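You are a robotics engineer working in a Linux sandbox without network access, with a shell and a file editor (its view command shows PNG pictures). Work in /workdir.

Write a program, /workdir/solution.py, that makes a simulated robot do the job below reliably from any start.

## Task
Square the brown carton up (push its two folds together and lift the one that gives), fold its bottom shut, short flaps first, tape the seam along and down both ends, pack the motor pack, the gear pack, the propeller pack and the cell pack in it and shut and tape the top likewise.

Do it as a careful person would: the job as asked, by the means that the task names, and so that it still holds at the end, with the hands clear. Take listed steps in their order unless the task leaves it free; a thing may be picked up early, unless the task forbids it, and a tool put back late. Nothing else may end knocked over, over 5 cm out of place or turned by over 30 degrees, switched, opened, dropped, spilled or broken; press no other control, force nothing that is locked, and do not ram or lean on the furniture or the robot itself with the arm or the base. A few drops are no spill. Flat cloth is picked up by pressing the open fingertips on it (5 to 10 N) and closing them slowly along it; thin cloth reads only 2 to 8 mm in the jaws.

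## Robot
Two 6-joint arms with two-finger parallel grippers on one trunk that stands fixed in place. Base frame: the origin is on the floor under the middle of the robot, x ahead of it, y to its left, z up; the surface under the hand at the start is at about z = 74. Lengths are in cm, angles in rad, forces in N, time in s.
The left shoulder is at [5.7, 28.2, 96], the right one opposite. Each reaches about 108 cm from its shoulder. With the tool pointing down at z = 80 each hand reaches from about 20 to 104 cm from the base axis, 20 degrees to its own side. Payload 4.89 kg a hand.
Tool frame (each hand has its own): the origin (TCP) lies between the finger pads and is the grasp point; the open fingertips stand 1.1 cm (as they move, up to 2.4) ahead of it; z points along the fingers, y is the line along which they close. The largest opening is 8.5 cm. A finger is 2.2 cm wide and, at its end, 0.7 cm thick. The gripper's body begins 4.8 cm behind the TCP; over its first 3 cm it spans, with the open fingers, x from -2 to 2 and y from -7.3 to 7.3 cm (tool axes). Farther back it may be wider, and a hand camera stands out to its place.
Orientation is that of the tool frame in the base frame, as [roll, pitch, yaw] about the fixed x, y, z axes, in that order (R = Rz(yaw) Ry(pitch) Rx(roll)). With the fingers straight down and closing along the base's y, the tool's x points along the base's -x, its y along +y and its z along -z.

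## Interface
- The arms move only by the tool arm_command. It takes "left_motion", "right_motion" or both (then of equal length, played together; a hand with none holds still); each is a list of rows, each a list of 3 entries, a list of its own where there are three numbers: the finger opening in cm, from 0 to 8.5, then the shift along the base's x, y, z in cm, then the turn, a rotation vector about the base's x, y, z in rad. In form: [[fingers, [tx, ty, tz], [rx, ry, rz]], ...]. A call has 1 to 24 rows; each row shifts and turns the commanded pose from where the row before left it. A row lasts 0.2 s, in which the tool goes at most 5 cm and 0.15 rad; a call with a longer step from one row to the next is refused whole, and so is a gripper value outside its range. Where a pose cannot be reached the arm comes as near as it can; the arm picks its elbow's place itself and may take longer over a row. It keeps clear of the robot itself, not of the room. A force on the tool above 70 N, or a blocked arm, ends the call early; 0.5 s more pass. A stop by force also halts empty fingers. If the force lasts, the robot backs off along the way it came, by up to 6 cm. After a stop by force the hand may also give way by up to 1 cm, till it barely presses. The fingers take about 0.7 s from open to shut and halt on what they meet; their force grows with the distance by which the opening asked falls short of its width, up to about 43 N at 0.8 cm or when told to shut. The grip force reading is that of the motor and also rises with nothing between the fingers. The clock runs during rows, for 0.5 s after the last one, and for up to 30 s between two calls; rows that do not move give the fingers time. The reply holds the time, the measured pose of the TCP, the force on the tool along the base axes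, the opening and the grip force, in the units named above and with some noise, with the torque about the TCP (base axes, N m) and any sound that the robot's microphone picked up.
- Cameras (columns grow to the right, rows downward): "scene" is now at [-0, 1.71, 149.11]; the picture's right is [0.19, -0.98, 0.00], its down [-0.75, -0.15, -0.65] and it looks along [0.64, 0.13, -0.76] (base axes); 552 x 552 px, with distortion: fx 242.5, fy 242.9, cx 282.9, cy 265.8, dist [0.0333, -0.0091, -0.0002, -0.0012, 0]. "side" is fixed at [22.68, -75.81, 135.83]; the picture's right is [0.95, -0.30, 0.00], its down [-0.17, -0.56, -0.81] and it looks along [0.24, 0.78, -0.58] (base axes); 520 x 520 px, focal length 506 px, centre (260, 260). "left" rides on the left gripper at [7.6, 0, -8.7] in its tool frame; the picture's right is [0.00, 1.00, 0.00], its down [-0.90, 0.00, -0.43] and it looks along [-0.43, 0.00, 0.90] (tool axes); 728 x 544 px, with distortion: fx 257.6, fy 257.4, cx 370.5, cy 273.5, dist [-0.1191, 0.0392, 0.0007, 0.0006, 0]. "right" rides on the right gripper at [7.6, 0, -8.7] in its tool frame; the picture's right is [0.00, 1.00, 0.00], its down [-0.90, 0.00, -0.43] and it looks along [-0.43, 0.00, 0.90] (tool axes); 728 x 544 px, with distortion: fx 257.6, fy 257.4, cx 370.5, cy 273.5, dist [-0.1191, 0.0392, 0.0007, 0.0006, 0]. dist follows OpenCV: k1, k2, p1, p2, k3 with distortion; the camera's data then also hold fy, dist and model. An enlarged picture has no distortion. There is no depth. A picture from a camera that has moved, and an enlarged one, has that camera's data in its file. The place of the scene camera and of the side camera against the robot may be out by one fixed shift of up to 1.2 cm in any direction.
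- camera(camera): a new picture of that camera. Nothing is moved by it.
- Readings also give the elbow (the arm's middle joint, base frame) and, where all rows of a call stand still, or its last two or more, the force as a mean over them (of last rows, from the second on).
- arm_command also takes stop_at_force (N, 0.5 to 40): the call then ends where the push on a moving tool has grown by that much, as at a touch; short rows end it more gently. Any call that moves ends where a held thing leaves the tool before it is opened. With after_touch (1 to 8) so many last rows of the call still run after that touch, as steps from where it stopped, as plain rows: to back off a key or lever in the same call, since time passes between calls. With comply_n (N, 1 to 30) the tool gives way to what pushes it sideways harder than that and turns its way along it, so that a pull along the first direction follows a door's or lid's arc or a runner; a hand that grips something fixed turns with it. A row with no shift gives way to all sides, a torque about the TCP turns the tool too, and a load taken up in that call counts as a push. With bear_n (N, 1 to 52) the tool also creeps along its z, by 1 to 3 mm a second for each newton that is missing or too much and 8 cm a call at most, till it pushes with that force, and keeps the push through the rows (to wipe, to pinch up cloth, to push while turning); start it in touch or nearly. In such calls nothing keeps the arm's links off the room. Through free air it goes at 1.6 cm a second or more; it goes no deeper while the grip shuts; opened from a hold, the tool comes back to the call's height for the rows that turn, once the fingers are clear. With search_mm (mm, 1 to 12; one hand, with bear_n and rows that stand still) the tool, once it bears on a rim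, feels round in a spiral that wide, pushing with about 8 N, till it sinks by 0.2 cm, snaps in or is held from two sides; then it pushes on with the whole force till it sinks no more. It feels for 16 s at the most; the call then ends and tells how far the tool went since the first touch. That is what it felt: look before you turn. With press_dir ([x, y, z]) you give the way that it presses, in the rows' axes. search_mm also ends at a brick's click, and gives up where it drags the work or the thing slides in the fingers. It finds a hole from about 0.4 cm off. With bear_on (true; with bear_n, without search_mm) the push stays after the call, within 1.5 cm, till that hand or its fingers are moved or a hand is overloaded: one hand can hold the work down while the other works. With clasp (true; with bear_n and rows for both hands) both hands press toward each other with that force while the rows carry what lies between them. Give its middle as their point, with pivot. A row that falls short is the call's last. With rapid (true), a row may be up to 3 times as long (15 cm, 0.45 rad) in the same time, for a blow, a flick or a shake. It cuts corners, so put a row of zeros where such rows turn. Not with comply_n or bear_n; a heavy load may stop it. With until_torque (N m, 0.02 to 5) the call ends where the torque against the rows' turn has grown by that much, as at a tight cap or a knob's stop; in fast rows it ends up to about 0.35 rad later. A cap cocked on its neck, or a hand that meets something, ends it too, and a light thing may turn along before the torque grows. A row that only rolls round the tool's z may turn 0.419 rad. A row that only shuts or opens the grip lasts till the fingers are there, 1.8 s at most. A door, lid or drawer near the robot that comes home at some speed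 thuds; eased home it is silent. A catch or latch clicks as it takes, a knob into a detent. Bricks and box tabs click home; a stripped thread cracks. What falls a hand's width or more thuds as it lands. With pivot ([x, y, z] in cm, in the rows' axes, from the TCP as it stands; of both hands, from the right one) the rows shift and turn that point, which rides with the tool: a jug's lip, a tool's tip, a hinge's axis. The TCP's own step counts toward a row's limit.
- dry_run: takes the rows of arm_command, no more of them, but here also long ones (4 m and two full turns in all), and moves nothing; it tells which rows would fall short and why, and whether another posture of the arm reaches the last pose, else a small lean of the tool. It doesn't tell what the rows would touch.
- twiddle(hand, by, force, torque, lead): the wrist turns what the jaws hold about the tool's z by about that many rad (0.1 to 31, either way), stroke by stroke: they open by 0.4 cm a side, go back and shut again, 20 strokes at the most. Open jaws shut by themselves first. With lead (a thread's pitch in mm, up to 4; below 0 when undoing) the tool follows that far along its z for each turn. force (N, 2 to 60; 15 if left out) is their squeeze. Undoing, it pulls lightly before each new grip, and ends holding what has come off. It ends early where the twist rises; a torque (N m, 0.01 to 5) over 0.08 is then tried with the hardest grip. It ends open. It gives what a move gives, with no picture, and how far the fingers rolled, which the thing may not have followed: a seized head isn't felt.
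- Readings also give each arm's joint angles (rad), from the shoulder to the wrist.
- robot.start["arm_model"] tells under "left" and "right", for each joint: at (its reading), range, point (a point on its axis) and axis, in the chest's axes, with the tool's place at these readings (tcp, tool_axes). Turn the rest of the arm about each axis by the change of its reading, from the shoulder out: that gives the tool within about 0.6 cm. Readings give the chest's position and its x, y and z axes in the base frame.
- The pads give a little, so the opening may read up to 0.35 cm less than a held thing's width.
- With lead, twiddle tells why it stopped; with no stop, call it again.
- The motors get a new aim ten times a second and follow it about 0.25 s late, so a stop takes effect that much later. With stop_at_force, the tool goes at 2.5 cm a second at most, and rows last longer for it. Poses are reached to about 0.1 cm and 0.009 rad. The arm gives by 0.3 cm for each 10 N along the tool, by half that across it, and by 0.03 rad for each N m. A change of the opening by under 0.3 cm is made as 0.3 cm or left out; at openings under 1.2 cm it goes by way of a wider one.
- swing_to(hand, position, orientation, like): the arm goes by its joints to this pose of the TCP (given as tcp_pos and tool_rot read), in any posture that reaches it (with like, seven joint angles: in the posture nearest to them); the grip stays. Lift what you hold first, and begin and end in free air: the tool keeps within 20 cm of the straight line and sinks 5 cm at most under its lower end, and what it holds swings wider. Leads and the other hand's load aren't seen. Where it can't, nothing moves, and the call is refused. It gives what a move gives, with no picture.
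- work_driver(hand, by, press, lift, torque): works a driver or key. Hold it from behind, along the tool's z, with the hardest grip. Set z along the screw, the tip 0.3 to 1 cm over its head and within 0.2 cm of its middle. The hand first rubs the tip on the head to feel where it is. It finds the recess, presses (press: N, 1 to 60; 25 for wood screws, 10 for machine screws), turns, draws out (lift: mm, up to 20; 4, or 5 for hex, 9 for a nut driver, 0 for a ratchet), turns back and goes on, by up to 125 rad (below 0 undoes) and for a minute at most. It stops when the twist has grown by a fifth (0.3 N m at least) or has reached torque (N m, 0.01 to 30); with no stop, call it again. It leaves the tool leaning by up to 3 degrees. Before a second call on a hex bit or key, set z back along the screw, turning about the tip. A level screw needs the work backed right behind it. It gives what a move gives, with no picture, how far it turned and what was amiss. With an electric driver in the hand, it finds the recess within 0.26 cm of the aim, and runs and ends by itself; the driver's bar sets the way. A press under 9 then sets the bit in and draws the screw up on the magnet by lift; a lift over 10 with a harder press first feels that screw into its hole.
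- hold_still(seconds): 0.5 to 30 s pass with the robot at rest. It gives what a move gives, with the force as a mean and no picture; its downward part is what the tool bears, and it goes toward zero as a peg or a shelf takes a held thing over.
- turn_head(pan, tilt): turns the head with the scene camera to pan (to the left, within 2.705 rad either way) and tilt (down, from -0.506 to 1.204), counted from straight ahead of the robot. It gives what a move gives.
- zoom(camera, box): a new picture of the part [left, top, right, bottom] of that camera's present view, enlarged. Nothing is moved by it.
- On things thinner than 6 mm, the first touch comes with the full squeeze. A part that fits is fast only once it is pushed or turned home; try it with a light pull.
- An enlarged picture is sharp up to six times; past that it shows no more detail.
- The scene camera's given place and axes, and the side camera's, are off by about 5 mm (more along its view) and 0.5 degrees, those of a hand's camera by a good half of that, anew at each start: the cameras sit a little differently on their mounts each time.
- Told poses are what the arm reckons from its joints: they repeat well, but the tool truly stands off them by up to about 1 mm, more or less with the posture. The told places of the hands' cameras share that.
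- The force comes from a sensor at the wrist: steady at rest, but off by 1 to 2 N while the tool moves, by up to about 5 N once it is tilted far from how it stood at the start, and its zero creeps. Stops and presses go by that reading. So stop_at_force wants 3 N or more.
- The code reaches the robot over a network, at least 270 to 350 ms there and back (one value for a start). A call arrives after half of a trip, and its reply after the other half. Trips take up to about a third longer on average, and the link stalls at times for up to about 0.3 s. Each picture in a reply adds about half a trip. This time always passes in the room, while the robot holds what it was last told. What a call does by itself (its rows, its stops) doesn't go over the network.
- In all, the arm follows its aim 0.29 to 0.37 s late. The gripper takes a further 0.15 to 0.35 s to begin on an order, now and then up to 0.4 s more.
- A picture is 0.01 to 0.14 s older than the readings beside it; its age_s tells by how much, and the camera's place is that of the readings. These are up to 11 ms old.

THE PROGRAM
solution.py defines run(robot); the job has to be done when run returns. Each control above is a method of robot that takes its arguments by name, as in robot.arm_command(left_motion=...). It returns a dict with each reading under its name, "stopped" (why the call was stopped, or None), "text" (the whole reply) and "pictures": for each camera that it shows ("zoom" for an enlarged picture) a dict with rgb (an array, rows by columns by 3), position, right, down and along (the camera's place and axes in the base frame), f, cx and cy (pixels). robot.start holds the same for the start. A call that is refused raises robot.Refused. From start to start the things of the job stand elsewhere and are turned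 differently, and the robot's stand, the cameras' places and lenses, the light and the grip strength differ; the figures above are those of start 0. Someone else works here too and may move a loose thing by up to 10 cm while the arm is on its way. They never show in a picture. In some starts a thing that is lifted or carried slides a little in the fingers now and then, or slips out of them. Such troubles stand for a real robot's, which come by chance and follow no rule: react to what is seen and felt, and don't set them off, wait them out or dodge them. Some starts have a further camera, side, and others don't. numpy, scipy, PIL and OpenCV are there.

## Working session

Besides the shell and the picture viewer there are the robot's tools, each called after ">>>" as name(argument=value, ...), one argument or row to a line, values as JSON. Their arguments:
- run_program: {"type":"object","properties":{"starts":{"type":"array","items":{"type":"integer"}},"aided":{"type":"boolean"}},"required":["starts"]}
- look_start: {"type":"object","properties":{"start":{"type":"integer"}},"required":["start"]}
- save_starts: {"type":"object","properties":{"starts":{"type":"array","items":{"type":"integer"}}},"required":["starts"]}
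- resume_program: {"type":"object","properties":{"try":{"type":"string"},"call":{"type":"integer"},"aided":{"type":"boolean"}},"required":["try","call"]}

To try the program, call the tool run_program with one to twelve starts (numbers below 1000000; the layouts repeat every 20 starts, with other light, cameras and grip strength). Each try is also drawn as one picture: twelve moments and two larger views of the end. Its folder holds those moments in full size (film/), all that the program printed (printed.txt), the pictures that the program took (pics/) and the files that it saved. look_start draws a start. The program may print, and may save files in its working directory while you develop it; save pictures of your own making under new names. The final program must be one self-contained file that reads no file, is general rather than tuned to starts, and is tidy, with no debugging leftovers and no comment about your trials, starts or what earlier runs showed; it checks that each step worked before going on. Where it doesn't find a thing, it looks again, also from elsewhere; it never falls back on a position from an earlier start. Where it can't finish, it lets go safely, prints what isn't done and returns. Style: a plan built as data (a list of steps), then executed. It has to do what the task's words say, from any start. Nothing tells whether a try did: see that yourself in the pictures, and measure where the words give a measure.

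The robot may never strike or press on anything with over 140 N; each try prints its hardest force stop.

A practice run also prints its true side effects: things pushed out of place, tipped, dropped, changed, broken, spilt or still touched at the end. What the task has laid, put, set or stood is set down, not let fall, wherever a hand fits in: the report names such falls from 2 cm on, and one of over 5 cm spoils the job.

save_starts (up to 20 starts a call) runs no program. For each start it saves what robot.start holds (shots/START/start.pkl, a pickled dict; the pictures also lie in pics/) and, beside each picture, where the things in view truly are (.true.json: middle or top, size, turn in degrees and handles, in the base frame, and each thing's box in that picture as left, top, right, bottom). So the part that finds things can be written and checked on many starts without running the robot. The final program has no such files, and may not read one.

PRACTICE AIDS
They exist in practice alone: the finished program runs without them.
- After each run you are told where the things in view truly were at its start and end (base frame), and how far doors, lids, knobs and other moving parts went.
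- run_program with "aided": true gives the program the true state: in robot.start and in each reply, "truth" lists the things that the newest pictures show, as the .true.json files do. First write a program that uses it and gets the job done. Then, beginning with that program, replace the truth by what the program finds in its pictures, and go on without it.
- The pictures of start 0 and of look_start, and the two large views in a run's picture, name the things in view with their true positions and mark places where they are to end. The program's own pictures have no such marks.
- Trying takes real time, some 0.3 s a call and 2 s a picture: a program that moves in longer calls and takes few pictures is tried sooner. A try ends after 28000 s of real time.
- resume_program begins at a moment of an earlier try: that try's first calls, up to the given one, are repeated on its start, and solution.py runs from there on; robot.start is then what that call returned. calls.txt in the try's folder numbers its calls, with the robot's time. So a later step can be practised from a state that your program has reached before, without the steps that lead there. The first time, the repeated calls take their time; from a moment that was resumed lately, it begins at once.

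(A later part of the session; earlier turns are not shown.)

```bash
cd /workdir; cat src/a_core.py
```

```text
"""Square up a flat carton, tape its bottom shut, pack it, and tape its top shut.

Lengths are in cm and forces in N, in the robot's base frame. Angles are in degrees, those
of the joints in rad. A pose is a 4 x 4 matrix. A key is a hand's pose with its finger
opening. A leg gives keys to one hand or to both, which then pass them together.
"""
import math
from contextlib import suppress

import cv2
import numpy as np
from scipy.spatial.transform import Rotation

HANDS = ("left", "right")
X, Y, Z = np.eye(3)
TABLE = 74.0


class Failure(Exception):
    """A step did not work."""


# ------------------------------------------------------------------ geometry

def sin(degrees):
    return math.sin(math.radians(degrees))


def cos(degrees):
    return math.cos(math.radians(degrees))


def vec(*values):
    return np.array(values, float)


def unit(v):
    return v / np.linalg.norm(v, axis=-1, keepdims=True)


def dot(a, b):
    return (a * b).sum(-1)


def cross(a, b):
    return a[..., [1, 2, 0]] * b[..., [2, 0, 1]] - a[..., [2, 0, 1]] * b[..., [1, 2, 0]]


def shift(x=0.0, y=0.0, z=0.0):
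    pose = np.eye(4)
    pose[:3, 3] = x, y, z
    return pose


def spin(axis, degrees):
    """The pose that is turned about "x", "y" or "z"."""
    i, j = {"x": (1, 2), "y": (2, 0), "z": (0, 1)}[axis]
    pose = np.eye(4)
    pose[i, i] = pose[j, j] = cos(degrees)
    pose[j, i], pose[i, j] = sin(degrees), -sin(degrees)
    return pose


def place(x, y, yaw):
    """A level pose on the table."""
    return shift(x, y, TABLE) @ spin("z", yaw)


def yaw_of(pose):
    return math.degrees(math.atan2(pose[1, 0], pose[0, 0]))


def spot_of(pose):
    return vec(pose[0, 3], pose[1, 3], yaw_of(pose))


def carried(pose, points):
    return points @ pose[:3, :3].T + pose[:3, 3]


def difference(start, end):
    """The shift and the rotation vector that lead from one pose to another."""
    return end[:3, 3] - start[:3, 3], Rotation.from_matrix(end[:3, :3] @ start[:3, :3].T).as_rotvec()


def moved(pose, by, turn):
    result = shift(*(pose[:3, 3] + by))
    result[:3, :3] = Rotation.from_rotvec(turn).as_matrix() @ pose[:3, :3]
    return result


def raised(key, height):
    return shift(z=height) @ key[0], key[1]


def backed(key, distance):
    return key[0] @ shift(z=-distance), key[1]


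def finger_reach(opening):
    """How far the fingertips stand ahead of the TCP."""
    return math.sqrt(5.7 ** 2 - (opening / 2 - 0.5) ** 2) - 3.28


def leaning(bearing, lean):
    """Fingers down, with the camera toward the bearing and the hand leaning that way."""
    return spin("z", bearing) @ spin("y", lean) @ spin("x", 180)


def touching(frame, point, attitude, opening, x=0.0, y=0.0):
    """The key that puts the spot (x, y) of the fingertips on a point given in the frame."""
    return frame @ shift(*point) @ attitude @ shift(-x, -y, -finger_reach(opening)), opening


# ------------------------------------------------------------------ the arms' model

SIDE = {"left": -1, "right": 1}
UPPER_ARM, FOREARM, OFFSET, WRIST, TOOL = 42.5, 39.2, 13.4, 10.0, 24.2
JOINT_LOW = vec(-2.9, -0.7, 0.25, -1.05, 0.3, -2.95)
JOINT_HIGH = vec(2.9, 1.9, 2.75, 4.6, 2.84, 2.95)


def shoulder(hand):
    return vec(6, -42 * SIDE[hand], 96)


def arm_plane(hand, pan):
    """The level direction in which the arm points, and the one to which its links stand off."""
    ahead = np.stack([np.cos(pan), np.sin(pan), 0 * pan], -1)
    return ahead, SIDE[hand] * cross(Z, ahead)


def joints_for(hand, poses):
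    """Joint angles for tool poses; the elbow's angle goes below zero out of reach."""
    side, x, z = SIDE[hand], poses[:, :3, 0], poses[:, :3, 2]
    wrist = poses[:, :3, 3] - TOOL * z - shoulder(hand)
    pan = np.arctan2(wrist[:, 1], wrist[:, 0])
    pan -= side * np.arcsin(np.minimum(1, OFFSET / np.hypot(wrist[:, 0], wrist[:, 1])))
    ahead, aside = arm_plane(hand, pan)
    link = unit(side * cross(z, aside))
    out, up = dot(wrist - WRIST * link, ahead), (wrist - WRIST * link)[:, 2]
    stretch = (out ** 2 + up ** 2 - UPPER_ARM ** 2 - FOREARM ** 2) / (2 * UPPER_ARM * FOREARM)
    elbow = np.arccos(np.clip(stretch, -1, 1)) - np.maximum(0, stretch - 1)
    lift = np.arctan2(out, up) - np.arctan2(FOREARM * np.sin(elbow), UPPER_ARM + FOREARM * np.cos(elbow))
    pitch = (lift + elbow + np.arctan2(link[:, 2], dot(link, ahead)) + 1.34) % (2 * np.pi) - 1.34
    roll = side * np.arctan2(dot(cross(-link, x), z), dot(-link, x))
    return np.stack([side * pan, lift, elbow, pitch, np.arccos(np.clip(dot(z, aside), -1, 1)), roll], -1)


def skeleton(hand, joints):
    """The tool poses at these joint angles, and the arm's links as (from, to, radius, balls)."""
    side = SIDE[hand]
    pan, lift, elbow, pitch, bend, roll = joints.T[:, :, None]
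    ahead, aside = arm_plane(hand, side * pan[:, 0])
    base = shoulder(hand) + 0 * ahead
    middle = base + UPPER_ARM * (ahead * np.sin(lift) + Z * np.cos(lift))
    end = middle + FOREARM * (ahead * np.sin(lift + elbow) + Z * np.cos(lift + elbow))
    link = ahead * np.cos(pitch - lift - elbow) + Z * np.sin(pitch - lift - elbow)
    wrist = end + OFFSET * aside + WRIST * link
    z = aside * np.cos(bend) + side * cross(aside, link) * np.sin(bend)
    x = -link * np.cos(roll) - side * cross(z, link) * np.sin(roll)
    poses = np.tile(np.eye(4), (len(joints), 1, 1))
    poses[:, :3] = np.stack([x, cross(z, x), z, wrist + TOOL * z], -1)
    links = [(base - 12 * Z, base + 2 * Z, 8.0, 3),
             (base + 14 * aside, middle + 14 * aside, 6.0, 8),
             (middle + 2 * aside, end + aside, 4.5, 8),
             (end - aside, end + OFFSET * aside, 4.5, 3),
             (wrist - 5 * link, wrist, 4.5, 2),
             (wrist + 4 * z, wrist + 15.5 * z, 4.2, 4)]
    return poses, links


UPPER_BALLS = 11
WRIST_BALLS = 19
SHYNESS = np.repeat([3.6, 1.2, 1.6, 1.0], [11, 8, 3, 2])    # how far the robot keeps its other parts off these balls
HAND_BALLS = np.array([[8.3, 0, -9.8, 2.3], [-3.4, 0, -10, 2.3], [0, 5.2, -8.5, 1.8], [0, -5.2, -8.5, 1.8],
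                       [0, 1.3, -4, 1.5], [0, -1.3, -4, 1.5], [0, 0.3, 0.3, 1.1], [0, -0.3, 0.3, 1.1]])
FINGER_SIGNS = vec(0, 0, 0, 0, 1, -1, 1, -1)
NO_LOAD = np.zeros((0, 4))


def balls_of(hand, joints, openings, load):
    """Centres and radii of balls that cover the arm, its hand and what the hand holds."""
    poses, links = skeleton(hand, joints)
    centres = [a[:, None] + (b - a)[:, None] * np.linspace(0, 1, n)[:, None] for a, b, _, n in links]
    radii = [np.full(n, radius) for _, _, radius, n in links]
    local = np.tile(np.vstack([HAND_BALLS, load])[:, :3], (len(joints), 1, 1))
    local[:, :len(HAND_BALLS), 1] += np.outer(openings / 2, FINGER_SIGNS)
    centres.append(local @ poses[:, :3, :3].transpose(0, 2, 1) + poses[:, None, :3, 3])
    return np.concatenate(centres, 1), np.concatenate(radii + [HAND_BALLS[:, 3], load[:, 3]])


def gaps(centres, radii, other_centres, other_radii):
    """For each moment, the least gap between two sets of balls."""
    square = (dot(centres, centres)[:, :, None] + dot(other_centres, other_centres)[:, None]
              - 2 * centres @ other_centres.transpose(0, 2, 1))
    return (np.sqrt(np.abs(square)) - radii[:, None] - other_radii).min((1, 2))


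# ------------------------------------------------------------------ room to move

def solid(frame, faces):
    """A convex body, from its faces (outward normal, a point on it) in a frame."""
    normals = unit(np.array([normal for normal, _ in faces], float)) @ frame[:3, :3].T
    return normals, dot(normals, carried(frame, np.array([point for _, point in faces], float)))


def block(frame, length, width, height):
    return solid(frame, [(s * axis, s * axis * size / 2) for s in (1, -1) for axis, size in ((X, length), (Y, width))]
                 + [(Z, Z * height)])


def distance_to(bodies, points):
    return np.min([(points @ normals.T - offsets).max(-1) for normals, offsets in bodies], 0)


ROBOT_BODY = [block(shift(0, 0, 0), 34, 130, 80), block(shift(-4, 0, 0), 20, 16, 160)]


def clearance(joints, openings, loads, bodies, hands=HANDS):
    """For each kind of limit and each moment, the arms' room; a rad of a joint counts as 20 cm."""
    room, shy = [], {}
    for hand in HANDS:
        centres, radii = balls_of(hand, joints[hand], openings[hand], loads[hand])
        shy[hand] = centres, radii + np.pad(SHYNESS, (0, len(radii) - len(SHYNESS)))
        if hand in hands:
            lower, radii = centres[:, WRIST_BALLS:], radii[WRIST_BALLS:]
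            room += [20 * np.minimum(joints[hand] - JOINT_LOW, JOINT_HIGH - joints[hand]).min(1),
                     gaps(lower, radii, centres[:, :UPPER_BALLS], shy[hand][1][:UPPER_BALLS]),
                     (distance_to(bodies + ROBOT_BODY, lower) - radii).min(1),
                     (lower[:, radii > 1.2, 2] - radii[radii > 1.2] - TABLE).min(1) + 1.5]
    room.append(gaps(*shy["left"], *shy["right"]))
    return np.array(room)


def moments(legs, keys):
    """Both hands' keys at each key of the legs; a hand without keys stays where it is."""
    keys, track = dict(keys), {hand: [] for hand in HANDS}
    for leg in legs:
        for i in range(max(map(len, leg.values()))):
            keys.update({hand: way[min(i, len(way) - 1)] for hand, way in leg.items()})
            for hand in HANDS:
                track[hand].append(keys[hand])
    return track


def room_along(legs, keys, bodies, loads=None):
    """The room along legs that begin from the keys, as one number for each kind of limit."""
    track = moments(legs, keys)
    joints = {hand: joints_for(hand, np.array([pose for pose, _ in track[hand]])) for hand in HANDS}
    openings = {hand: np.array([opening for _, opening in track[hand]], float) for hand in HANDS}
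    loads = {hand: (loads or {}).get(hand, NO_LOAD) for hand in HANDS}
    return clearance(joints, openings, loads, bodies, [hand for hand in HANDS if any(hand in leg for leg in legs)]).min(1)


def merit(room):
    """Scarce room weighs heavily, plenty of it hardly counts."""
    return -np.log(np.exp(-np.maximum(room, -50) / 1.5).sum() + 0.02) * 1.5


def search(room_of, usual, spread, rounds=8, batch=40):
    """Settings near the usual ones that leave the most room, and the least room they leave."""
    rng = np.random.default_rng(0)
    usual, spread = np.array(usual, float), np.array(spread, float)
    tried, middle, width = [], usual, spread
    for _ in range(rounds):
        for settings in [middle, *(middle + width * rng.normal(size=(batch, len(usual))))]:
            settings = np.clip(settings, usual - 2 * spread, usual + 2 * spread)
            room = room_of(*settings)
            tried.append((merit(room) - 0.1 * (((settings - usual) / spread) ** 2).sum(), room.min(), settings))
        tried.sort(key=lambda entry: -entry[0])
        best = np.array([settings for _, _, settings in tried[:8]])
        middle, width = best.mean(0), best.std(0) * 1.2 + 0.04 * spread
    return tried[0][2], tried[0][1]


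# ------------------------------------------------------------------ moving

class Arms:
    """Moves the hands through keys and keeps the newest readings."""

    def __init__(self, robot):
        self.robot, self.reading, self.sounds = robot, robot.start, []
        self.keys = {hand: (self.pose(hand), min(8.5, max(0.0, self.width(hand)))) for hand in HANDS}
        self.loads = {hand: NO_LOAD for hand in HANDS}

    def pose(self, hand):
        pose = shift(*self.reading[hand + "_tcp_pos"])
        pose[:3, :3] = Rotation.from_euler("xyz", self.reading[hand + "_tool_rot"]).as_matrix()
        return pose

    def width(self, hand):
        return self.reading[hand + "_gripper_width"]

    def force(self, hand):
        return np.array(self.reading[hand + "_wrist_force"], float)

    def holds(self, hand):
        return len(self.loads[hand]) > 0

    def take(self, reading):
        self.reading = reading
        for line in reading["text"].splitlines():
            if line.startswith("heard:"):
                self.sounds += line[6:].replace(",", " ").split()

    def resume_from_reading(self, hands):
        for hand in hands:
            self.keys[hand] = self.pose(hand), self.keys[hand][1]

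    def rows_for(self, leg, step, turn):
        """The leg cut into keys that lie at most a step and a turn apart."""
        rows, last = {hand: [] for hand in leg}, {hand: self.keys[hand] for hand in leg}
        for i in range(max(map(len, leg.values()))):
            goal = {hand: way[min(i, len(way) - 1)] for hand, way in leg.items()}
            ways = {hand: difference(last[hand][0], goal[hand][0]) for hand in leg}
            count = max(1, *(math.ceil(max(np.linalg.norm(by) / step, np.linalg.norm(about) / turn) - 1e-6)
                             for by, about in ways.values()))
            for hand, (by, about) in ways.items():
                rows[hand] += [(moved(last[hand][0], by * k / count, about * k / count), goal[hand][1])
                               for k in range(1, count + 1)]
            last = goal
        return rows

    def follow(self, leg, step=3.0, turn=0.12, **options):
        """Plays a leg in straight lines. Tells whether it was stopped by a touch that was asked for."""
        rows = self.rows_for(leg, step, turn)
        done, total, repeated = 0, len(rows[next(iter(leg))]), []
        while done < total:
            motions = {}
            for hand in leg:
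                motions[hand + "_motion"] = motion = []
                for key in rows[hand][done:done + 24]:
                    by, about = difference(self.keys[hand][0], key[0])
                    by, about = by / max(1, np.linalg.norm(by) / 4.99), about / max(1, np.linalg.norm(about) / 0.149)
                    motion.append([float(key[1]), by.tolist(), about.tolist()])
                    self.keys[hand] = moved(self.keys[hand][0], by, about), key[1]
            self.take(self.robot.arm_command(**motions, **options))
            stopped = self.reading["stopped"]
            if stopped:
                self.resume_from_reading(HANDS)
            for hand in leg:
                if self.holds(hand) and self.width(hand) < self.keys[hand][1] + 0.15:
                    self.loads[hand] = NO_LOAD
                    raise Failure(f"what the {hand} hand held has slipped out")
            if not stopped:
                done += 24
            elif "left the tool" in stopped:
                row = done + int(stopped.split()[3]) - 1
                done = row + (repeated.count(row) > 1)
                repeated.append(row)
            elif "stop_at_force" in options:
                return True
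            else:
                raise Failure("a move was " + stopped)
        for hand in leg:
            by, about = difference(self.keys[hand][0], self.pose(hand))
            if np.linalg.norm(by) > 2.0 or np.linalg.norm(about) > 0.15:
                self.resume_from_reading(leg)
                raise Failure(f"the {hand} hand fell short of its way")
        return False

    def grip(self, hand, opening):
        self.follow({hand: [(self.keys[hand][0], opening)]})

    def release(self, hand, opening):
        self.loads[hand] = NO_LOAD
        self.grip(hand, opening)

    def press(self, hand, force, unloaded):
        """Lowers or lifts a hand till it bears down with about this force."""
        for _ in range(6):
            missing = force - (self.force(hand) - unloaded)[2]
            if abs(missing) < 1.2:
                return
            self.follow({hand: [raised(self.keys[hand], -np.clip(missing / 30, -0.3, 0.3))]})
        if missing > 0.65 * force:
            raise Failure(f"the {hand} hand found nothing to press on")

    def room_on(self, stops, openings, bodies, hands):
        """The joint angles along straight ways from stop to stop, and the room at each of them."""
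        counts = [int(max(np.abs(stops[hand][i + 1] - stops[hand][i]).max() for hand in HANDS) / 0.06) + 1
                  for i in range(len(stops["left"]) - 1)]
        joints = {hand: np.vstack([np.linspace(a, b, n + 1)[1:] for a, b, n in zip(stops[hand], stops[hand][1:], counts)])
                  for hand in HANDS}
        openings = {hand: np.full(sum(counts), openings[hand]) for hand in HANDS}
        return joints, clearance(joints, openings, self.loads, bodies, hands).min(0)

    def travel(self, goals, bodies, step=4.5, turn=0.14):
        """Takes hands through free air to their goal keys, by a detour where one is needed."""
        rng = np.random.default_rng(1)
        ends = {hand: joints_for(hand, np.array([self.keys[hand][0], goals.get(hand, self.keys[hand])[0]]))
                for hand in HANDS}
        openings = {hand: goals.get(hand, self.keys[hand])[1] for hand in HANDS}
        at_ends = clearance(ends, {hand: np.full(2, openings[hand]) for hand in HANDS}, self.loads, bodies, goals).min(0)
        best = None
        for attempt in range(600):
            stops = {hand: list(ends[hand]) for hand in HANDS}
            for share in () if attempt == 0 else (0.5,) if attempt < 120 else (0.2, 0.8):
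                for hand in HANDS:
                    via = ends[hand][0] + (ends[hand][1] - ends[hand][0]) * (share + rng.uniform(-0.2, 0.2))
                    detour = rng.normal([0, -0.15, 0, 0, 0, 0], 0.2) * rng.uniform(0.2, 1 + attempt / 300)
                    stops[hand].insert(-1, via + detour * (hand in goals))
            joints, room = self.room_on(stops, openings, bodies, goals)
            gone = np.arange(len(room))
            wanted = np.minimum(3.0, np.minimum(at_ends[0] + 0.25 * gone, at_ends[1] + 0.25 * gone[::-1]) - 0.3)
            cost = len(room) + 40 * max(0, (wanted - room).max())
            if (room > np.minimum(wanted, 0.7)).all() and (best is None or cost < best[0]):
                best = cost, joints, cost == len(room)
            if best and (attempt == 0 and best[2] or attempt in (119, 299)):
                break
        if best is None:
            raise Failure("no free way for the arms")
        self.follow({hand: [(pose, openings[hand]) for pose in skeleton(hand, best[1][hand])[0]] for hand in goals},
                    step, turn)
        self.resume_from_reading(goals)
```

```bash
cd /workdir; cat src/b_sight.py
```

```text
# ------------------------------------------------------------------ sight

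DIRECTIONS = 12
COLOURS = ("brown", "other", "pale", "dark", "red", "orange", "green", "blue")
WOOD = vec(0.80, 0.68, 0.50)
AJAR = 0.5    # an end of the carton whose flaps have been bent and have sprung back part way


def ramp(value, low, high):
    return np.clip((value - low) / (high - low), 0, 1)


def colour_maps(rgb):
    """How well each pixel fits each of COLOURS, with the table's wood as the reference colour."""
    hue, sat, value = cv2.split(cv2.cvtColor(rgb, cv2.COLOR_RGB2HSV))
    wood = (abs(hue - 33) < 14) & (abs(sat - 0.4) < 0.24) & (value > 0.45)
    if wood.mean() > 0.03:
        rgb = rgb * (WOOD / np.median(rgb[wood], 0)).astype(np.float32)
    hue, sat, value = cv2.split(cv2.cvtColor(rgb, cv2.COLOR_RGB2HSV))

    def near(middle, width):
        return ramp(abs((hue - middle + 180) % 360 - 180), width + 6, width)

    brown = near(34, 11) * ramp(sat, 0.18, 0.27) * ramp(sat, 0.72, 0.6) * ramp(value, 0.42, 0.56)
    lit = ramp(value, 0.12, 0.22)
    return [brown, 1 - brown, ramp(sat, 0.3, 0.18) * ramp(value, 0.55, 0.7), ramp(sat, 0.4, 0.25) * ramp(value, 0.7, 0.5),
            near(355, 15) * ramp(sat, 0.2, 0.45) * lit, near(27, 10) * ramp(sat, 0.52, 0.68) * lit,
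            near(145, 32) * ramp(sat, 0.08, 0.3) * lit, near(218, 18) * ramp(sat, 0.2, 0.45) * lit]


def edge_maps(rgb):
    """The strength of edges, from 0 to 1, for each direction in which they may run."""
    shade = np.log(cv2.GaussianBlur(rgb, (0, 0), 1.0) + 0.06)
    shade += 1.5 * (shade - shade.mean(-1, keepdims=True))
    gx, gy = cv2.Sobel(shade, -1, 1, 0), cv2.Sobel(shade, -1, 0, 1)
    xx, xy, yy = dot(gx, gx), dot(gx, gy), dot(gy, gy)
    noise = 3 * np.median(np.sqrt(xx + yy)) + 0.05
    maps = []
    for angle in np.arange(DIRECTIONS) * 180 / DIRECTIONS:
        along = np.abs(xx * cos(angle) ** 2 + yy * sin(angle) ** 2 + xy * sin(2 * angle))
        strength = np.maximum(0, np.sqrt(np.abs(xx + yy - along)) - 1.5 * np.sqrt(along))
        maps.append(strength / (strength + noise))
    return maps


def gripper_hulls(pose, opening):
    """Corners of the parts of a gripper that stand in its own camera's view."""
    inner, tip = opening / 2 - 0.25, finger_reach(opening) + 0.3
    finger = [(x, inner + y, tip - z) for x in (-1.4, 1.4) for y, z in ((0, 0), (1.2, 0), (0, 4.6), (2.6, 4.6))]
    links = [(x, y, z) for x in (-2.2, 2.2)
             for y, z in ((inner, tip - 4), (inner + 2.6, tip - 4.6), (7.2, -7), (7.2, -9), (0.3, -8))]
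    body = [(x, y, z) for x in (-3.9, 3.9) for y in (-3.9, 3.9) for z in (-5.3, -10)]
    return [carried(pose, np.array(part) * (1, side, 1)) for part in (finger, links, body) for side in (1, -1)]


class View:
    """A picture without distortion, and what may be read from it beside the robot's balls and hulls."""

    def __init__(self, picture, balls=(), hulls=()):
        self.position = np.array(picture["position"], float)
        self.axes = np.array([picture[name] for name in ("right", "down", "along")], float)
        self.f, self.cx, self.cy = picture["f"], picture["cx"], picture["cy"]
        rgb = np.ascontiguousarray(picture["rgb"])
        if picture.get("dist") is not None:
            ideal, real = (np.array([[self.f, 0, self.cx], [0, fy, self.cy], [0, 0, 1]])
                           for fy in (self.f, picture.get("fy", self.f)))
            rgb = cv2.undistort(rgb, real, np.array(picture["dist"], float), None, ideal)
        self.rgb = rgb.astype(np.float32) / 255
        self.filled = cv2.erode((rgb.max(-1) > 0).astype(np.uint8), np.ones((5, 5)), borderValue=0)
        self.open = self.filled.copy()
        for points in hulls:
            cv2.fillConvexPoly(self.open, cv2.convexHull(self.pixels(points).astype(np.int32)), 0)
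        for *centre, radius in balls:
            right, down, depth = self.axes @ (centre - self.position)
            if depth > 2 * radius:
                middle = int(self.cx + self.f * right / depth), int(self.cy + self.f * down / depth)
                cv2.circle(self.open, middle, int(self.f * radius / depth), 0, -1)
        self.edges, self.colours = edge_maps(self.rgb), colour_maps(self.rgb)

    def pixels(self, points):
        local = (points - self.position) @ self.axes.T
        return self.f * local[..., :2] / np.maximum(local[..., 2:], 1) + (self.cx, self.cy)

    def shades(self, points):
        """At each point, how much more red than blue there is and the log of the brightness; NaN out of view."""
        red, green, blue = cv2.split(cv2.blur(self.rgb, (3, 3)))
        u, v = self.pixels(points).astype(np.float32).T[:, None]
        return np.array([cv2.remap(np.where(self.open, shade, np.float32("nan")), u, v, cv2.INTER_NEAREST, borderValue=math.nan)[0]
                         for shade in ((red - blue) / (red + blue + 0.05), np.log(red + green + blue + 0.1))])

    def sheet(self, slack):
        """All maps, one below the other, widened by so many pixels. What is usual counts as zero."""
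        edges, colours = self.edges, self.colours
        if slack >= 1:
            kernel = np.ones((2 * int(slack) + 1,) * 2)
            edges = [cv2.GaussianBlur(cv2.dilate(m, kernel), (0, 0), slack / 2) for m in edges]
            colours = [cv2.GaussianBlur(m, (0, 0), slack / 2) for m in colours]
        wide = (int(30 + 8 * slack),) * 2
        return np.vstack([1.5 * (m - cv2.blur(m, wide)) - 0.1 for m in edges] + [m - 0.5 for m in colours]).astype(np.float32)


class Look:
    """How a thing looks: marks on its edges and coloured patches, in its own frame, true within the slack."""

    def __init__(self, slack=0.0):
        self.marks, self.slack = np.zeros((0, 14), np.float32), slack

    def add(self, points, tangents, faces, kind, weight):
        rows = np.zeros((len(points), 14), np.float32)
        rows[:, :3], rows[:, 3:6], rows[:, 6:12], rows[:, 12], rows[:, 13] = \
            points, tangents, np.ravel(faces), kind, weight / len(points)
        self.marks = np.vstack([self.marks, rows])
        return self

    def line(self, start, end, weight=1.0, faces=(Z, Z), count=8):
        start, end = vec(*start), vec(*end)
        points = start + np.outer((np.arange(count) + 0.5) / count, end - start)
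        return self.add(points, unit(end - start), faces, -1, weight)

    def outline(self, corners, weight=1.0, count=8):
        for start, end in zip(corners, corners[1:] + corners[:1]):
            self.line(start, end, weight, count=count)
        return self

    def circle(self, middle, radius, weight=1.0):
        return self.add(ring(middle, radius), cross(Z, ring((0, 0, 0), 1)), (Z, Z), -1, weight)

    def box(self, length, width, bottom, top, x=0.0, y=0.0, rim=1.0, rest=1.0, count=8):
        """The edges of a box. Each of them shows where one of its two faces does."""
        corners = [vec(sx * length / 2 + x, sy * width / 2 + y, 0) for sx, sy in ((1, -1), (1, 1), (-1, 1), (-1, -1))]
        low, high, normals = Z * bottom, Z * top, [X, Y, -X, -Y]
        for i, normal in enumerate(normals):
            start, end = corners[i], corners[(i + 1) % 4]
            self.line(start + high, end + high, rim, count=count)
            self.line(start + low, end + low, rest, (normal, normal), count)
            self.line(start + low, start + high, rest * min(1, (top - bottom) / width), (normal, normals[i - 1]), count)
        return self

    def placed(self, frame):
        self.marks[:, :12] = (self.marks[:, :12].reshape(-1, 3) @ frame[:3, :3].T).reshape(-1, 12)
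        self.marks[:, :3] += frame[:3, 3]
        return self

    def patch(self, colour, points, weight=1.0, face=Z):
        return self.add(np.array(points, float), X, (face, face), COLOURS.index(colour), weight)

    def evidence(self, view, sheet, around, spots):
        """For each spot (x, y, z, yaw) in the frame around: how well the marks in view fit, and their weight."""
        spots = spots.astype(np.float32)
        c, s = np.cos(np.radians(spots[:, 3])), np.sin(np.radians(spots[:, 3]))
        turns = np.stack([c, -s, 0 * c, s, c, 0 * c, 0 * c, 0 * c, 0 * c + 1], -1).reshape(-1, 3, 3)
        origins = (spots[:, :3] - carried(np.linalg.inv(around), view.position)).astype(np.float32)
        axes = (view.axes @ around[:3, :3]).astype(np.float32)
        points, tangents, face, other_face = np.split(self.marks[:, :12].T, 4)
        x, y, depth = (axes @ turns @ points + (origins @ axes.T)[:, :, None]).transpose(1, 0, 2)
        tx, ty, tz = (axes @ turns @ tangents).transpose(1, 0, 2)
        x, y = x / np.maximum(depth, 1), y / np.maximum(depth, 1)
        direction = np.rint(np.arctan2(ty - y * tz, tx - x * tz) * (DIRECTIONS / np.pi)).astype(np.int32) % DIRECTIONS
        layer = np.where(self.marks[:, 12] < 0, direction, DIRECTIONS + self.marks[:, 12])
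        height, width = view.open.shape
        u, v = np.clip(view.cx + view.f * x, 0, width - 1), np.clip(view.cy + view.f * y, 0, height - 1)
        eye = -(origins[:, None] @ turns)[:, 0]
        facing = np.maximum(*(eye @ normal - (points * normal).sum(0) for normal in (face, other_face))) > 0.1 * depth
        weights = self.marks[:, 13] * (facing & (depth > 1) & (view.open[v.astype(np.int32), u.astype(np.int32)] > 0))
        values = cv2.remap(sheet, u.astype(np.float32), (v + layer * height).astype(np.float32), cv2.INTER_LINEAR)
        return np.array([(values * weights).sum(1), weights.sum(1)])

    def fit(self, views, around, spots, slack):
        """The evidence of all views at each spot, forgiving so many cm."""
        total = np.zeros((2, len(spots)))
        middle = carried(around, spots[:, :3].mean(0) + self.marks[:, :3].mean(0))
        for view in views:
            sheet = view.sheet(min(slack * view.f / np.linalg.norm(middle - view.position), 20))
            for i in range(0, len(spots), 8000):
                total[:, i:i + 8000] += self.evidence(view, sheet, around, spots[i:i + 8000])
        return total

    def find(self, views, around, reach, swing, step, rise=0.0, share=0.5):
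        """The best pose within reach, rise and swing of another, and its fit, which is above 0 for a likeness.

        The fit is less where not even this share of the marks is in view.
        """
        radius = np.linalg.norm(self.marks[:, :2], axis=1).mean()
        cell = vec(step, step, step, min(15.0, math.degrees(step / radius)))
        counts = np.ceil(vec(reach, reach, rise, swing) / cell)
        spots = lattice(*counts) * cell
        for keep in (60, 30, 12, 6, 4, 3, 2, 1):
            fitting, seen = self.fit(views, around, spots, max(cell[0] / 2, self.slack))
            order = np.argsort(-fitting)[:keep]
            if cell[0] < 0.06 or keep == 1:
                best = order[0]
                return (around @ shift(*spots[best, :3]) @ spin("z", spots[best, 3]),
                        fitting[best] / max(seen[best], share * self.marks[:, 13].sum()))
            cell /= 2
            spots = np.unique((spots[order, None] + lattice(*2 * np.sign(counts)) * cell).reshape(-1, 4).round(4), axis=0)


def lattice(*counts):
    return np.stack(np.meshgrid(*(np.arange(-n, n + 1) for n in counts)), -1).reshape(-1, len(counts))


def ring(middle, radius, count=16):
    return vec(*middle) + radius * np.array([[cos(a), sin(a), 0] for a in np.arange(count) * 360 / count])


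def grid(xs, ys, z):
    return [(x, y, z) for x in xs for y in ys]


def corners_of(length, width, z):
    return [(sx * length / 2, sy * width / 2, z) for sx, sy in ((1, -1), (1, 1), (-1, 1), (-1, -1))]


def fingertips_look(opening):
    """In the tool's frame, as the hand's own camera sees them."""
    look, tip, behind = Look(), finger_reach(opening) - 0.2, (-Z, -Z)
    for inner, outer in ((opening / 2, opening / 2 + 0.7), (-opening / 2, -opening / 2 - 0.7)):
        look.line((1.1, inner, tip), (1.1, outer, tip), 1, behind, 4).line((1.1, outer, tip), (1.1, outer, tip - 1), 0.5, behind)
        look.line((-1.1, inner, tip), (1.1, inner, tip), 1, behind).line((-1.1, inner, tip), (-1.1, inner, tip - 3), 1, behind)
    return look


def flat_carton_look():
    """Its x points from the fold that gives to the fold that stays; the slots lie nearer to that one."""
    look = Look().line((18, -12, 0.7), (18, 12, 0.7), 1.5).line((-18, -12, 1.25), (-18, 12, 1.25), 1.5)
    for side in (1, -1):
        look.line((-18, side * 12.1, 1.25), (3, side * 12.1, 1.25)).line((3, side * 12, 1.25), (18, side * 12, 0.7))
        look.line((3, side * 5, 1.25), (3, side * 12, 1.25), count=4)
        look.line((-18, side * 4.4, 1.25), (3, side * 4.4, 1.25), 0.7).line((3, side * 4.1, 1.25), (18, side * 4.1, 0.7), 0.7)
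    return look.patch("brown", grid((-16, -6, 6, 16), (-10, 0, 10), 1) + grid((-20, 20), (-10, 0, 10), 0), 4)


def carton_look(stages, bends=(0, 0, 0)):
    """With the bottom toward +y and the top toward -y. Each end has 0, 1 or 2 pairs of flaps folded.

    At an end that is AJAR, the short flaps, the first long one and the second have these bends.
    """
    look = Look(0.1)
    for side in (1, -1):
        x, z = side * X, side * Z
        for other in (1, -1):
            look.line((side * 10.7, -4.4, other * 7.7), (side * 10.7, 4.4, other * 7.7), 1.2, (x, other * Z))
        for end, stage in zip((1, -1), stages):
            def short_edge(out, at, weight, face):
                look.line((side * out, end * at, -7), (side * out, end * at, 7), weight, (x, face))

            def long_edge(out, at, weight, face):
                look.line((-10.3, end * at, side * out), (10.3, end * at, side * out), weight, (z, face), 12)

            short, long = (bends[0], bends[1 if side == end else 2]) if stage == AJAR else (0, 0)
            if stage < 1:
                out, at = 10.8 - 7.5 * sin(short), 4.2 + 7.5 * cos(short)
                short_edge(10.85, 4.2, 0.5, x)
                short_edge(out, at, 1, end * Y)
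                for across in (7.15, -7.15):
                    look.line((side * 10.85, end * 4.5, across), (side * out, end * at, across), 0.6, (x, x), 5)
            else:
                short_edge(10.65, 4.4 + 0.15 * stage, 1, end * Y if stage == 2 else x)
            if stage < 2:
                out, at = 7.8 - 7.5 * sin(long), 4.55 + 7.5 * cos(long)
                long_edge(7.85, 4.55, 0.6, z)
                long_edge(out, at, 1.3, end * Y)
                for along in (10.4, -10.4):
                    look.line((along, end * 4.8, side * 7.85), (along, end * at, side * out), 0.6, (z, z), 5)
            else:
                long_edge(7.75, 4.8, 1.5, end * Y)
                for across, weight in ((0.1, 0.5), (2.4, 0.6)):    # the seam, or the tape's edge
                    look.line((-10.3, end * 4.9, side * across), (10.3, end * 4.9, side * across), weight, (end * Y,) * 2, 12)
                look.patch("brown", [(side * 7, end * 4.9, across) for across in (-5.5, 5.5)], 0.6, end * Y)
        look.patch("brown", grid((-8, -3, 3, 8), (-3, 3), side * 7.85), 1, z)
    return look


def tray_look():
    look = Look().outline(corners_of(19, 25, 1.4))
    look.patch("dark", grid((-8.3, 8.3), (-11, -5, 0, 5, 11), 0.8) + grid((-4, 0, 4), (-11.5, 11.5), 0.8), 3)
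    return look.patch("brown", grid((-12, 12), (-10, 0, 10), 0) + grid((-6, 6), (-15, 15), 0), 3)


def leaflet_look():
    """Its origin is the middle of its front edge, and its x points to its back."""
    look = Look().outline([(0, -21, 0), (0, 21, 0), (13.4, 21, 26.5), (13.4, -21, 26.5)])
    look.patch("pale", [(13.4 * k, y, 26.5 * k) for k in (0.04, 0.44, 0.85) for y in (-20, -10, 0, 10, 20)], 3)
    return look.patch("brown", grid((-2,), (-18, -9, 0, 9, 18), 0), 2)


def table_edge_look():
    """Its origin lies on the table's edge, and its x points onto the table."""
    look, along = Look().line((0, -35, 0), (0, 35, 0), count=15), range(-35, 36, 5)
    return look.patch("brown", grid((2, 5, 10), along, 0), 1.5).patch("other", grid((-4, -8), along, 0))


def gun_look():
    """Its origin lies under the handle, and its x points to the nose."""
    hub = (13.05, 2.65, 5.8)
    look = Look().circle(hub, 3.5, 2).circle(hub, 5.3).box(13, 2.2, 1.4, 4.4, x=0.6, rim=0.5, rest=0.5)
    look.patch("blue", ring(hub, 2.4)).patch("orange", ring(hub, 4.5))
    return look.patch("blue", grid(np.linspace(-5, 5, 8), (0,), 3.5), 2)


def grasp_seen(view, tool, grasp):
    """The hand's pose in the frame of the gun that it holds, from the outline of the blue handle, and the fit.

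    Since the given grasp, the gun may have slid along its handle and turned about the pads.
    """
    normals = unit(np.array([point for point in lattice(2, 2, 2) if abs(point).max() == 2], float))
    handle = np.sign(normals + 1e-9) * (6.15, 0.75, 1.15) + 0.35 * normals + (0.6, 0, 2.9)
    red, _, blue = cv2.split(view.rgb)

    def grasp_at(slide, turn, aside):
        return shift(*grasp[:3, 3] - (slide, aside, 0)) @ spin("y", -turn) @ shift(*-grasp[:3, 3]) @ grasp

    def fit(seat, slopes):
        pixels = view.pixels(carried(tool @ np.linalg.inv(grasp_at(*seat)), handle))
        hull = cv2.convexHull(pixels.astype(np.float32))[:, 0]
        hull = np.vstack([hull, hull[:1]])
        gone = np.append(0, np.linalg.norm(np.diff(hull, axis=0), axis=1).cumsum())
        u, v = (np.interp(np.linspace(0, gone[-1], 161), gone, side).astype(np.float32) for side in hull.T)
        inward = unit(np.stack([-np.gradient(v), np.gradient(u)], -1))
        return np.tanh(dot(cv2.remap(slopes, u[None], v[None], cv2.INTER_LINEAR)[0], inward)).mean() * gone[-1] / 850

    cell = vec(0.2, 1.2, 0.1)
    seats = lattice(10, 8, 0) * cell + (0.8, 6, 0)
    for blur in (6, 3, 2, 1.5):
        blueness = cv2.GaussianBlur((blue - red) / (blue + red + 0.1), (0, 0), blur)
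        slopes = np.dstack(np.gradient(blueness)[::-1]) * view.filled[..., None] * np.float32(blur / 0.06)
        fits = np.array([fit(seat, slopes) - 0.01 * abs(seat[0]) for seat in seats])
        best, cell = seats[np.argsort(-fits)[:3]], cell / 2
        seats = np.unique((best[:, None] + lattice(2, 2, 2) * cell).reshape(-1, 3).round(4), axis=0)
    return grasp_at(*best[0, :2], 0), fits.max()


def pack_look(colour, length, width, height):
    top = 0.4 + height
    look = Look().box(length, width, 0.4, top, rest=0.4, count=5)
    border = grid(np.linspace(-0.4, 0.4, 5) * length, (0.15 - width / 2, width / 2 - 0.15), top)
    look.patch(colour, border + grid((0.15 - length / 2, length / 2 - 0.15), (-1.5, 0, 1.5), top), 5)
    return look.patch("pale", grid((-2, 0, 2), (-0.7, 0, 0.7), top), 1.5)


PACKS = {"motor pack": ("red", 7.5, 4.8, 3.0), "gear pack": ("blue", 8.5, 5.2, 2.6),
         "propeller pack": ("green", 8.0, 5.5, 2.4), "cell pack": ("orange", 6.2, 5.2, 3.2)}
GUN = "tape gun"
LOOKS = {GUN: gun_look(), **{name: pack_look(*kind) for name, kind in PACKS.items()}}
```

```bash
cd /workdir; cat src/c_ways.py; cat src/e_plan.py
```

```text
# ------------------------------------------------------------------ the hands' ways
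#
# The carton's frame lies on the table under its middle, with x along its long walls, toward
# the left hand. The left hand works on the +x and +y sides, the right hand on the other two.

END = {"left": 1, "right": -1}
HALF_LENGTH, HALF_WIDTH, BOARD, FLAP = 10.5, 7.5, 0.35, 7.5
SHORT_HINGE, LONG_HINGE = 4.2, 4.55
LYING, BOTTOM_UP, UPRIGHT = 7.85, 12.15, 4.73    # the height of the walls' middle
OPEN = 8.5


def between(start, end, share):
    """A level pose on the way from one to another."""
    a, b = spot_of(start), spot_of(end)
    b[2] = a[2] + (b[2] - a[2] + 180) % 360 - 180
    return place(*(a + (b - a) * share))


def sliding_legs(start, end, attitudes):
    """Both hands press on the flat carton and draw it over the table. Each has a bearing and a lean."""
    def both(*stations):
        return {hand: [touching(shift(*carried(pose, vec(8 * END[hand], 0, z))), (0, 0, 0), leaning(bearing, lean), 0, 1.1)
                       for pose, z in stations] for hand, bearing, lean in zip(HANDS, attitudes[::2], attitudes[1::2])}

    return {"above": both((start, 9)), "near": both((start, 2.5)), "down": both((start, 2 * BOARD)),
            "slide": both(*((between(start, end, share), 2 * BOARD - 0.2) for share in np.linspace(0, 1, 7))),
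            "leave": both((end, 9))}


def squaring_legs(flat, lean):
    """The left hand backs the fold that stays; a finger of the right one lifts the fold that gives."""
    def left(x, z, tilt=0):
        return touching(flat, (x, 0, z), leaning(0, tilt), 6, -1.1)

    def right(x, z, yaw=0):
        attitude = spin("z", -yaw) @ spin("x", lean + (15 - lean) * yaw / 180) @ leaning(180, 0)
        return touching(flat, (x, -0.4, z), attitude, 7.5, -1.1, -3.75)

    def staying_fold(angle):
        return 18.1 - 15 * min(1, 1 - cos(angle))

    def giving_fold(angle, stays_at):
        below = 0.1 + 0.9 * np.clip(angle / 45 - 1, 0, 1)
        x = stays_at - 21.2 - 0.5 * sin(angle) - 15 * cos(angle) + min(0, below * cos(angle) / sin(angle))
        return x, 15 * sin(angle) - below

    lift = {"left": [], "right": []}
    for angle, squeeze, tilt, yaw in ((6, 0.8, 0, 0), (10, 0.65, 0, 0), (15, 0.5, 0, 0), (20, 0.35, 0, 0),
                                      (30, 0.2, 0, 0), (45, 0, 0, 0), (55, 0, 5, 0), (60, 0, 10, 30),
                                      (65, 0, 15, 60), (70, 0, 20, 90), (80, 0, 28, 90), (90, 0, 35, 90),
                                      (98, 0, 43, 90), (110, 0, 45, 90)):
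        height = 0.25 + 2.2 * sin(tilt)
        slope = height * cos(angle) / sin(angle) if tilt else 0
        x, z = giving_fold(angle, staying_fold(angle))
        lift["left"].append(left(staying_fold(angle) - squeeze - slope, height, tilt))
        lift["right"].append(right(x + squeeze, z, yaw))
    low = 0.25 + 0.65 * sin(lean)
    return {"above": {"left": [left(19.3, 9)], "right": [right(-19.3, 9)]},
            "down": {"left": [left(19.3, 0.25)], "right": [right(-19.3, low)]},
            "squeeze": {"left": [left(17.2, 0.25)], "right": [right(-17.2, low)]},
            "lift": {hand: keys[:5] for hand, keys in lift.items()},
            "raise": {hand: keys[5:] for hand, keys in lift.items()},
            "make room": {"left": [left(6.1, 2.5, 45), left(13, 9, 40), left(23, 18, 15)]},
            "overbend": {"right": [right(*giving_fold(*at), 90) for at in ((118, 4.5), (126, 6), (134, 8), (136, 10.8))]},
            "ease": {"right": [right(*giving_fold(angle, 10.5), 90) for angle in np.linspace(132, 96, 10)]
                     + [right(-11, 16, 90), right(-15, 22, 90)]}}


def clasp_key(hand, body, gap, lean, swing):
    """Two fingertips at an end wall of the carton, whose body frame lies in the walls' middle."""
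    attitude = spin("x", swing) @ leaning(90 - 90 * END[hand], lean)
    return touching(body, (END[hand] * (HALF_LENGTH + gap), 0, 0), attitude, 6, -1.1)


def carry_bodies(start, end):
    """The body frames through which the carton is lifted, rolled about its length and set down."""
    roll = 90 * (end.turns - start.turns)

    def body(share):
        frame = spin("x", roll * share)
        lowest = carried(frame, start.outline())[:, 2].min()
        return between(start.pose, end.pose, share) @ shift(z=2.5 - lowest) @ frame

    return ([start.pose @ shift(z=start.height)] + [body(share) for share in np.linspace(0, 1, 10 if roll else 4)]
            + [end.pose @ shift(z=end.height + 0.1) @ spin("x", roll)])


def carry_legs(bodies, grips):
    """The grips are each hand's lean off its end wall, and its swing about the carton's length halfway."""
    roll = math.degrees(math.atan2(bodies[-1][2, 1], bodies[-1][2, 2]))

    def both(*stations):
        return {hand: [clasp_key(hand, body, gap, lean, swing - roll / 2) for body, gap in stations]
                for hand, lean, swing in zip(HANDS, grips[::2], grips[1::2])}

    def off(leg):
        return {hand: [backed(keys[0], 7)] for hand, keys in leg.items()}

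    return {"above": off(both((bodies[0], 4))), "beside": both((bodies[0], 4)), "near": both((bodies[0], 0.8)),
            "clasp": both((bodies[0], 0)), "carry": both(*((body, 0) for body in bodies[1:])),
            "let go": both((bodies[-1], 1.5)), "leave": off(both((bodies[-1], 4)))}


def short_flap_legs(carton, height):
    """Both hands fold the short flaps, pushing along one line so that the carton does not turn.

    The open left hand then rights itself, which puts a finger on each flap.
    """
    hinges = carton @ shift(z=height + SHORT_HINGE)

    def point(hand, angle, off, y=-2.0, radius=5.8):
        return END[hand] * (HALF_LENGTH - radius * sin(angle) + off * cos(angle)), y, radius * cos(angle) + off * sin(angle)

    def left(angle, y=-2.0, tilt=35, lean=0, press=0.0):
        off = 0.2 + 0.35 * abs(cos(angle + tilt)) + 1.1 * sin(lean) - press
        return touching(hinges, point("left", angle, off, y), spin("y", tilt) @ leaning(90, lean), OPEN, y=OPEN / 2 + 0.35)

    def right(angle, press=0.0):
        off = 0.2 + 1.1 * abs(cos(angle + 35)) - press
        return touching(hinges, point("right", angle, off), leaning(195, 35), 0)

    angles = (0, 14, 28, 42, 56, 70, 84)
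    return {"above": {"left": [raised(left(-18), 7)], "right": [raised(right(-18), 7)]},
            "down": {"left": [left(-18)], "right": [right(-18)]},
            "fold": {"left": [left(angle) for angle in angles] + [left(88)],
                     "right": [right(angle) for angle in angles] + [right(90, 0.4)]},
            "take over": {"left": [left(88, 0.5, 24, 4), left(88, 2.2, 10, 12), left(90, 2.2, 0, 12, 0.35)]},
            "leave": {"right": [backed(right(90), 4), raised(backed(right(90), 14), 4)]}}


def long_flap_legs(carton, height, right_lean=42, left_lean=42, yaw=-30):
    """A flap is led round by its edge, pressed toward its hinge, so that the carton does not slide.

    The left hand keeps the short flaps down till the first long one covers them, and ends with
    a finger on each long flap.
    """
    hinges = carton @ shift(z=height + LONG_HINGE)

    def key(hand, angle, radius, lean, x=0.0, off=0.2):
        along, opening, bearing, finger = (-9, 7, 90 + yaw, -3.8) if hand == "left" else (6, 4, -90, 0)
        y = HALF_WIDTH - radius * sin(angle) + off * cos(angle)
        point = along, END[hand] * y, radius * cos(angle) + off * sin(angle)
        return touching(hinges, point, leaning(bearing, lean), opening, x, finger)

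    def near(hand):
        return [key(hand, 0, 12, 25, off=3.5), key(hand, 0, 8.7, 25, off=1.1)]

    def by_edge(hand, lean):
        return [key(hand, angle, 7.71 - press, 25 + (lean - 25) * share) for angle, press, share in (
            (0, 0.35, 0), (6, 0.35, 0), (12, 0.35, 0), (20, 0.3, 0.1), (30, 0.25, 0.3), (40, 0.2, 0.6), (50, 0.1, 0.9))]

    def by_face(hand, lean, radius):
        keys = [key(hand, angle, at, lean, 1.1) for angle, at in ((58, 6.2), (72, 3.1 + radius / 2), (85, radius))]
        return keys + [key(hand, 90, radius, lean, 1.1, -0.2)]

    short_hold = touching(hinges, (0, 3, 11), leaning(90, 12), OPEN, 1.1)
    pressed = by_face("right", right_lean, 4.5)[-1]
    return {"first above": {"right": near("right")[:1]},
            "first": {"right": near("right")[1:] + by_edge("right", right_lean)},
            "make room": {"left": [short_hold, near("left")[0]]},
            "first down": {"right": by_face("right", right_lean, 4.5)},
            "second": {"left": near("left")[1:] + by_edge("left", left_lean) + by_face("left", left_lean, 5.6)},
            "leave": {"right": [raised(pressed, 2), raised(backed(pressed, 8), 5)]}}


GUN_AXIS, ROLLER, ROLLER_RADIUS = 2.9, (23.55, -3.35), 1.2
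GUN_BALLS = np.array([[-4.3, 0, GUN_AXIS, 1.9], [-1, 0, GUN_AXIS, 1.9], [19.5, -1, GUN_AXIS, 2.9], [23, -2.5, GUN_AXIS, 2.7]]
                     + [[*middle, 2.9] for middle in ring((13.05, 2.65, GUN_AXIS), 2.9, 6)])
TAPE_LEG = 5.8
WALL = HALF_LENGTH + BOARD / 2 + ROLLER_RADIUS


def gun_grasp(lean):
    """The hand's pose in the gun's frame: on the handle, close to the roll, leaning away from it."""
    return shift(5.3 - 2.4 * sin(lean), 0, GUN_AXIS + 0.5) @ leaning(180, lean)


def gun_load(grasp):
    return np.column_stack([carried(np.linalg.inv(grasp), GUN_BALLS[:, :3]), GUN_BALLS[:, 3]])


def standing_keys(gun, grasp, draw, turn):
    """The gun is stood up, so that it hangs from the fingers. Its nose stays just off the table meanwhile."""
    return [(gun @ shift(4.5 - draw * share, 0, 0.8 + 20.3 * sin(72 * share)) @ spin("z", turn * share)
             @ spin("y", 72 * share) @ shift(-4.5) @ grasp, 0.0) for share in np.linspace(0, 1, 9)]


def taping_key(top, grasp, x, z, pitch):
    """The roller's axis at (x, z) of the carton's top frame, the handle so steeply ahead of it."""
    gun = top @ shift(x, 0, z) @ spin("y", pitch) @ spin("x", 90) @ shift(-ROLLER[0], -ROLLER[1], -GUN_AXIS)
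    return gun @ grasp, 0.0


def lane_hold_key(top):
    """The left hand on the flap beside the tape's lane."""
    return touching(top, (-3, 6.2, 0), leaning(90, 40), 6, 1.1)


def taping_outline(top, grasp):
    """The taping in a few keys, for planning."""
    rolling = [(14, 4, 87), (13, -TAPE_LEG, 95), (WALL, 0.5, 95), (6, 1.2, 86)]
    ending = [(-3, 1.2, 70), (-10.9, 1.2, 45), (-WALL, -0.3, 35), (-WALL, -TAPE_LEG, 35),
              (-WALL - 2, -TAPE_LEG, 53), (-WALL - 3, 4, 55)]
    return [{"right": [taping_key(top, grasp, *at) for at in rolling]}, {"left": [lane_hold_key(top)]},
            {"right": [taping_key(top, grasp, *at) for at in ending]}]


def top_of(carton, height):
    return carton @ shift(z=height + LONG_HINGE + BOARD / 2)


def pack_grasp(height, width, depth):
    """The hand's pose in a pack's frame, with the fingertips so deep below its top."""
    return shift(z=height - depth + finger_reach(width)) @ leaning(0, 0)


def gun_bodies(gun):
    roll = [(normal, normal * 5.3) for normal in ring((0, 0, 0), 1, 8)] + [(Z, Z * 5.8)]
    return [solid(gun @ shift(13.05, 2.65), roll), block(gun @ shift(1), 14, 3, 4.5), block(gun @ shift(21, -1.5), 8, 7, 5.6)]


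def leaflet_body(leaflet):
    return solid(leaflet, [((-26.5, 0, 13.4), (0, 0, 0)), ((26.5, 0, 6), (20, 0, 0)), (Y, Y * 21), (-Y, -Y * 21),
                           (Z, Z * 26.5), (-X, (0, 0, 0))])


# ------------------------------------------------------------------ the plan

class Step:
    """After a failure these hands withdraw, and the plan goes on so many steps further back."""

    def __init__(self, what, action, *arguments, hands=HANDS, back=0):
        self.what, self.action, self.arguments, self.hands, self.back = what, action, arguments, hands, back


def closing(end, folds):
    return [Step(f"fold the {end}'s short flaps", Job.fold_short_flaps, folds),
            Step(f"fold the {end}'s long flaps", Job.fold_long_flaps, back=1),
            Step(f"see where the {end}'s seam lies", Job.see_seam, hands=["right"]),
            Step(f"take the tape gun for the {end}", Job.take_gun, hands=["right"], back=1),
            Step(f"tape the {end}", Job.tape, hands=["right"], back=2),
            Step(f"put the tape gun back after the {end}", Job.put_gun_back, hands=["right"]),
            Step(f"check the {end}'s tape", Job.check_tape, back=4)]


PLAN = [
    Step("find the things", Job.survey),
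    Step("choose where to work", Job.choose_places),
    Step("make room round the flat carton", Job.make_room),
    Step("square the carton up", Job.square_up, back=1),
    Step("turn it bottom up", Job.carry, "turning", 1),
    Step("set it down to work on", Job.carry, "bottom", 0),
    *closing("bottom", 0),
    Step("take the carton to where it can be turned", Job.carry, "turning", 0),
    Step("lay it on its side", Job.carry, "turning", 1),
    Step("stand it upright", Job.carry, "turning", 1),
    Step("set it down to pack", Job.carry, "top", 0),
    Step("find the packs", Job.find_packs),
    Step("pack the motor pack", Job.pack, "motor pack", 1, None, hands=["left"]),
    Step("pack the gear pack", Job.pack, "gear pack", -1, None, hands=["left"]),
    Step("pack the propeller pack", Job.pack, "propeller pack", 1, "motor pack", hands=["left"]),
    Step("pack the cell pack", Job.pack, "cell pack", -1, "gear pack", hands=["left"]),
    *closing("top", 2),
    Step("take the hands clear", Job.go_home),
]
TRIES = 4


def run(robot):
    job, number, failures = Job(robot), 0, [0] * len(PLAN)
    while number < len(PLAN):
        step = PLAN[number]
        try:
            step.action(job, *step.arguments)
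            number += 1
        except (Failure, robot.Refused) as failure:
            print(f"Could not {step.what}: {failure}.")
            failures[number] += 1
            with suppress(Failure, robot.Refused):
                job.withdraw(step.hands)
            if failures[number] == TRIES:
                with suppress(Failure, robot.Refused):
                    job.let_go()
                print("Not done: " + "; ".join(left.what for left in PLAN[number:]) + ".")
                return
            number -= step.back
    print("Done.")
```

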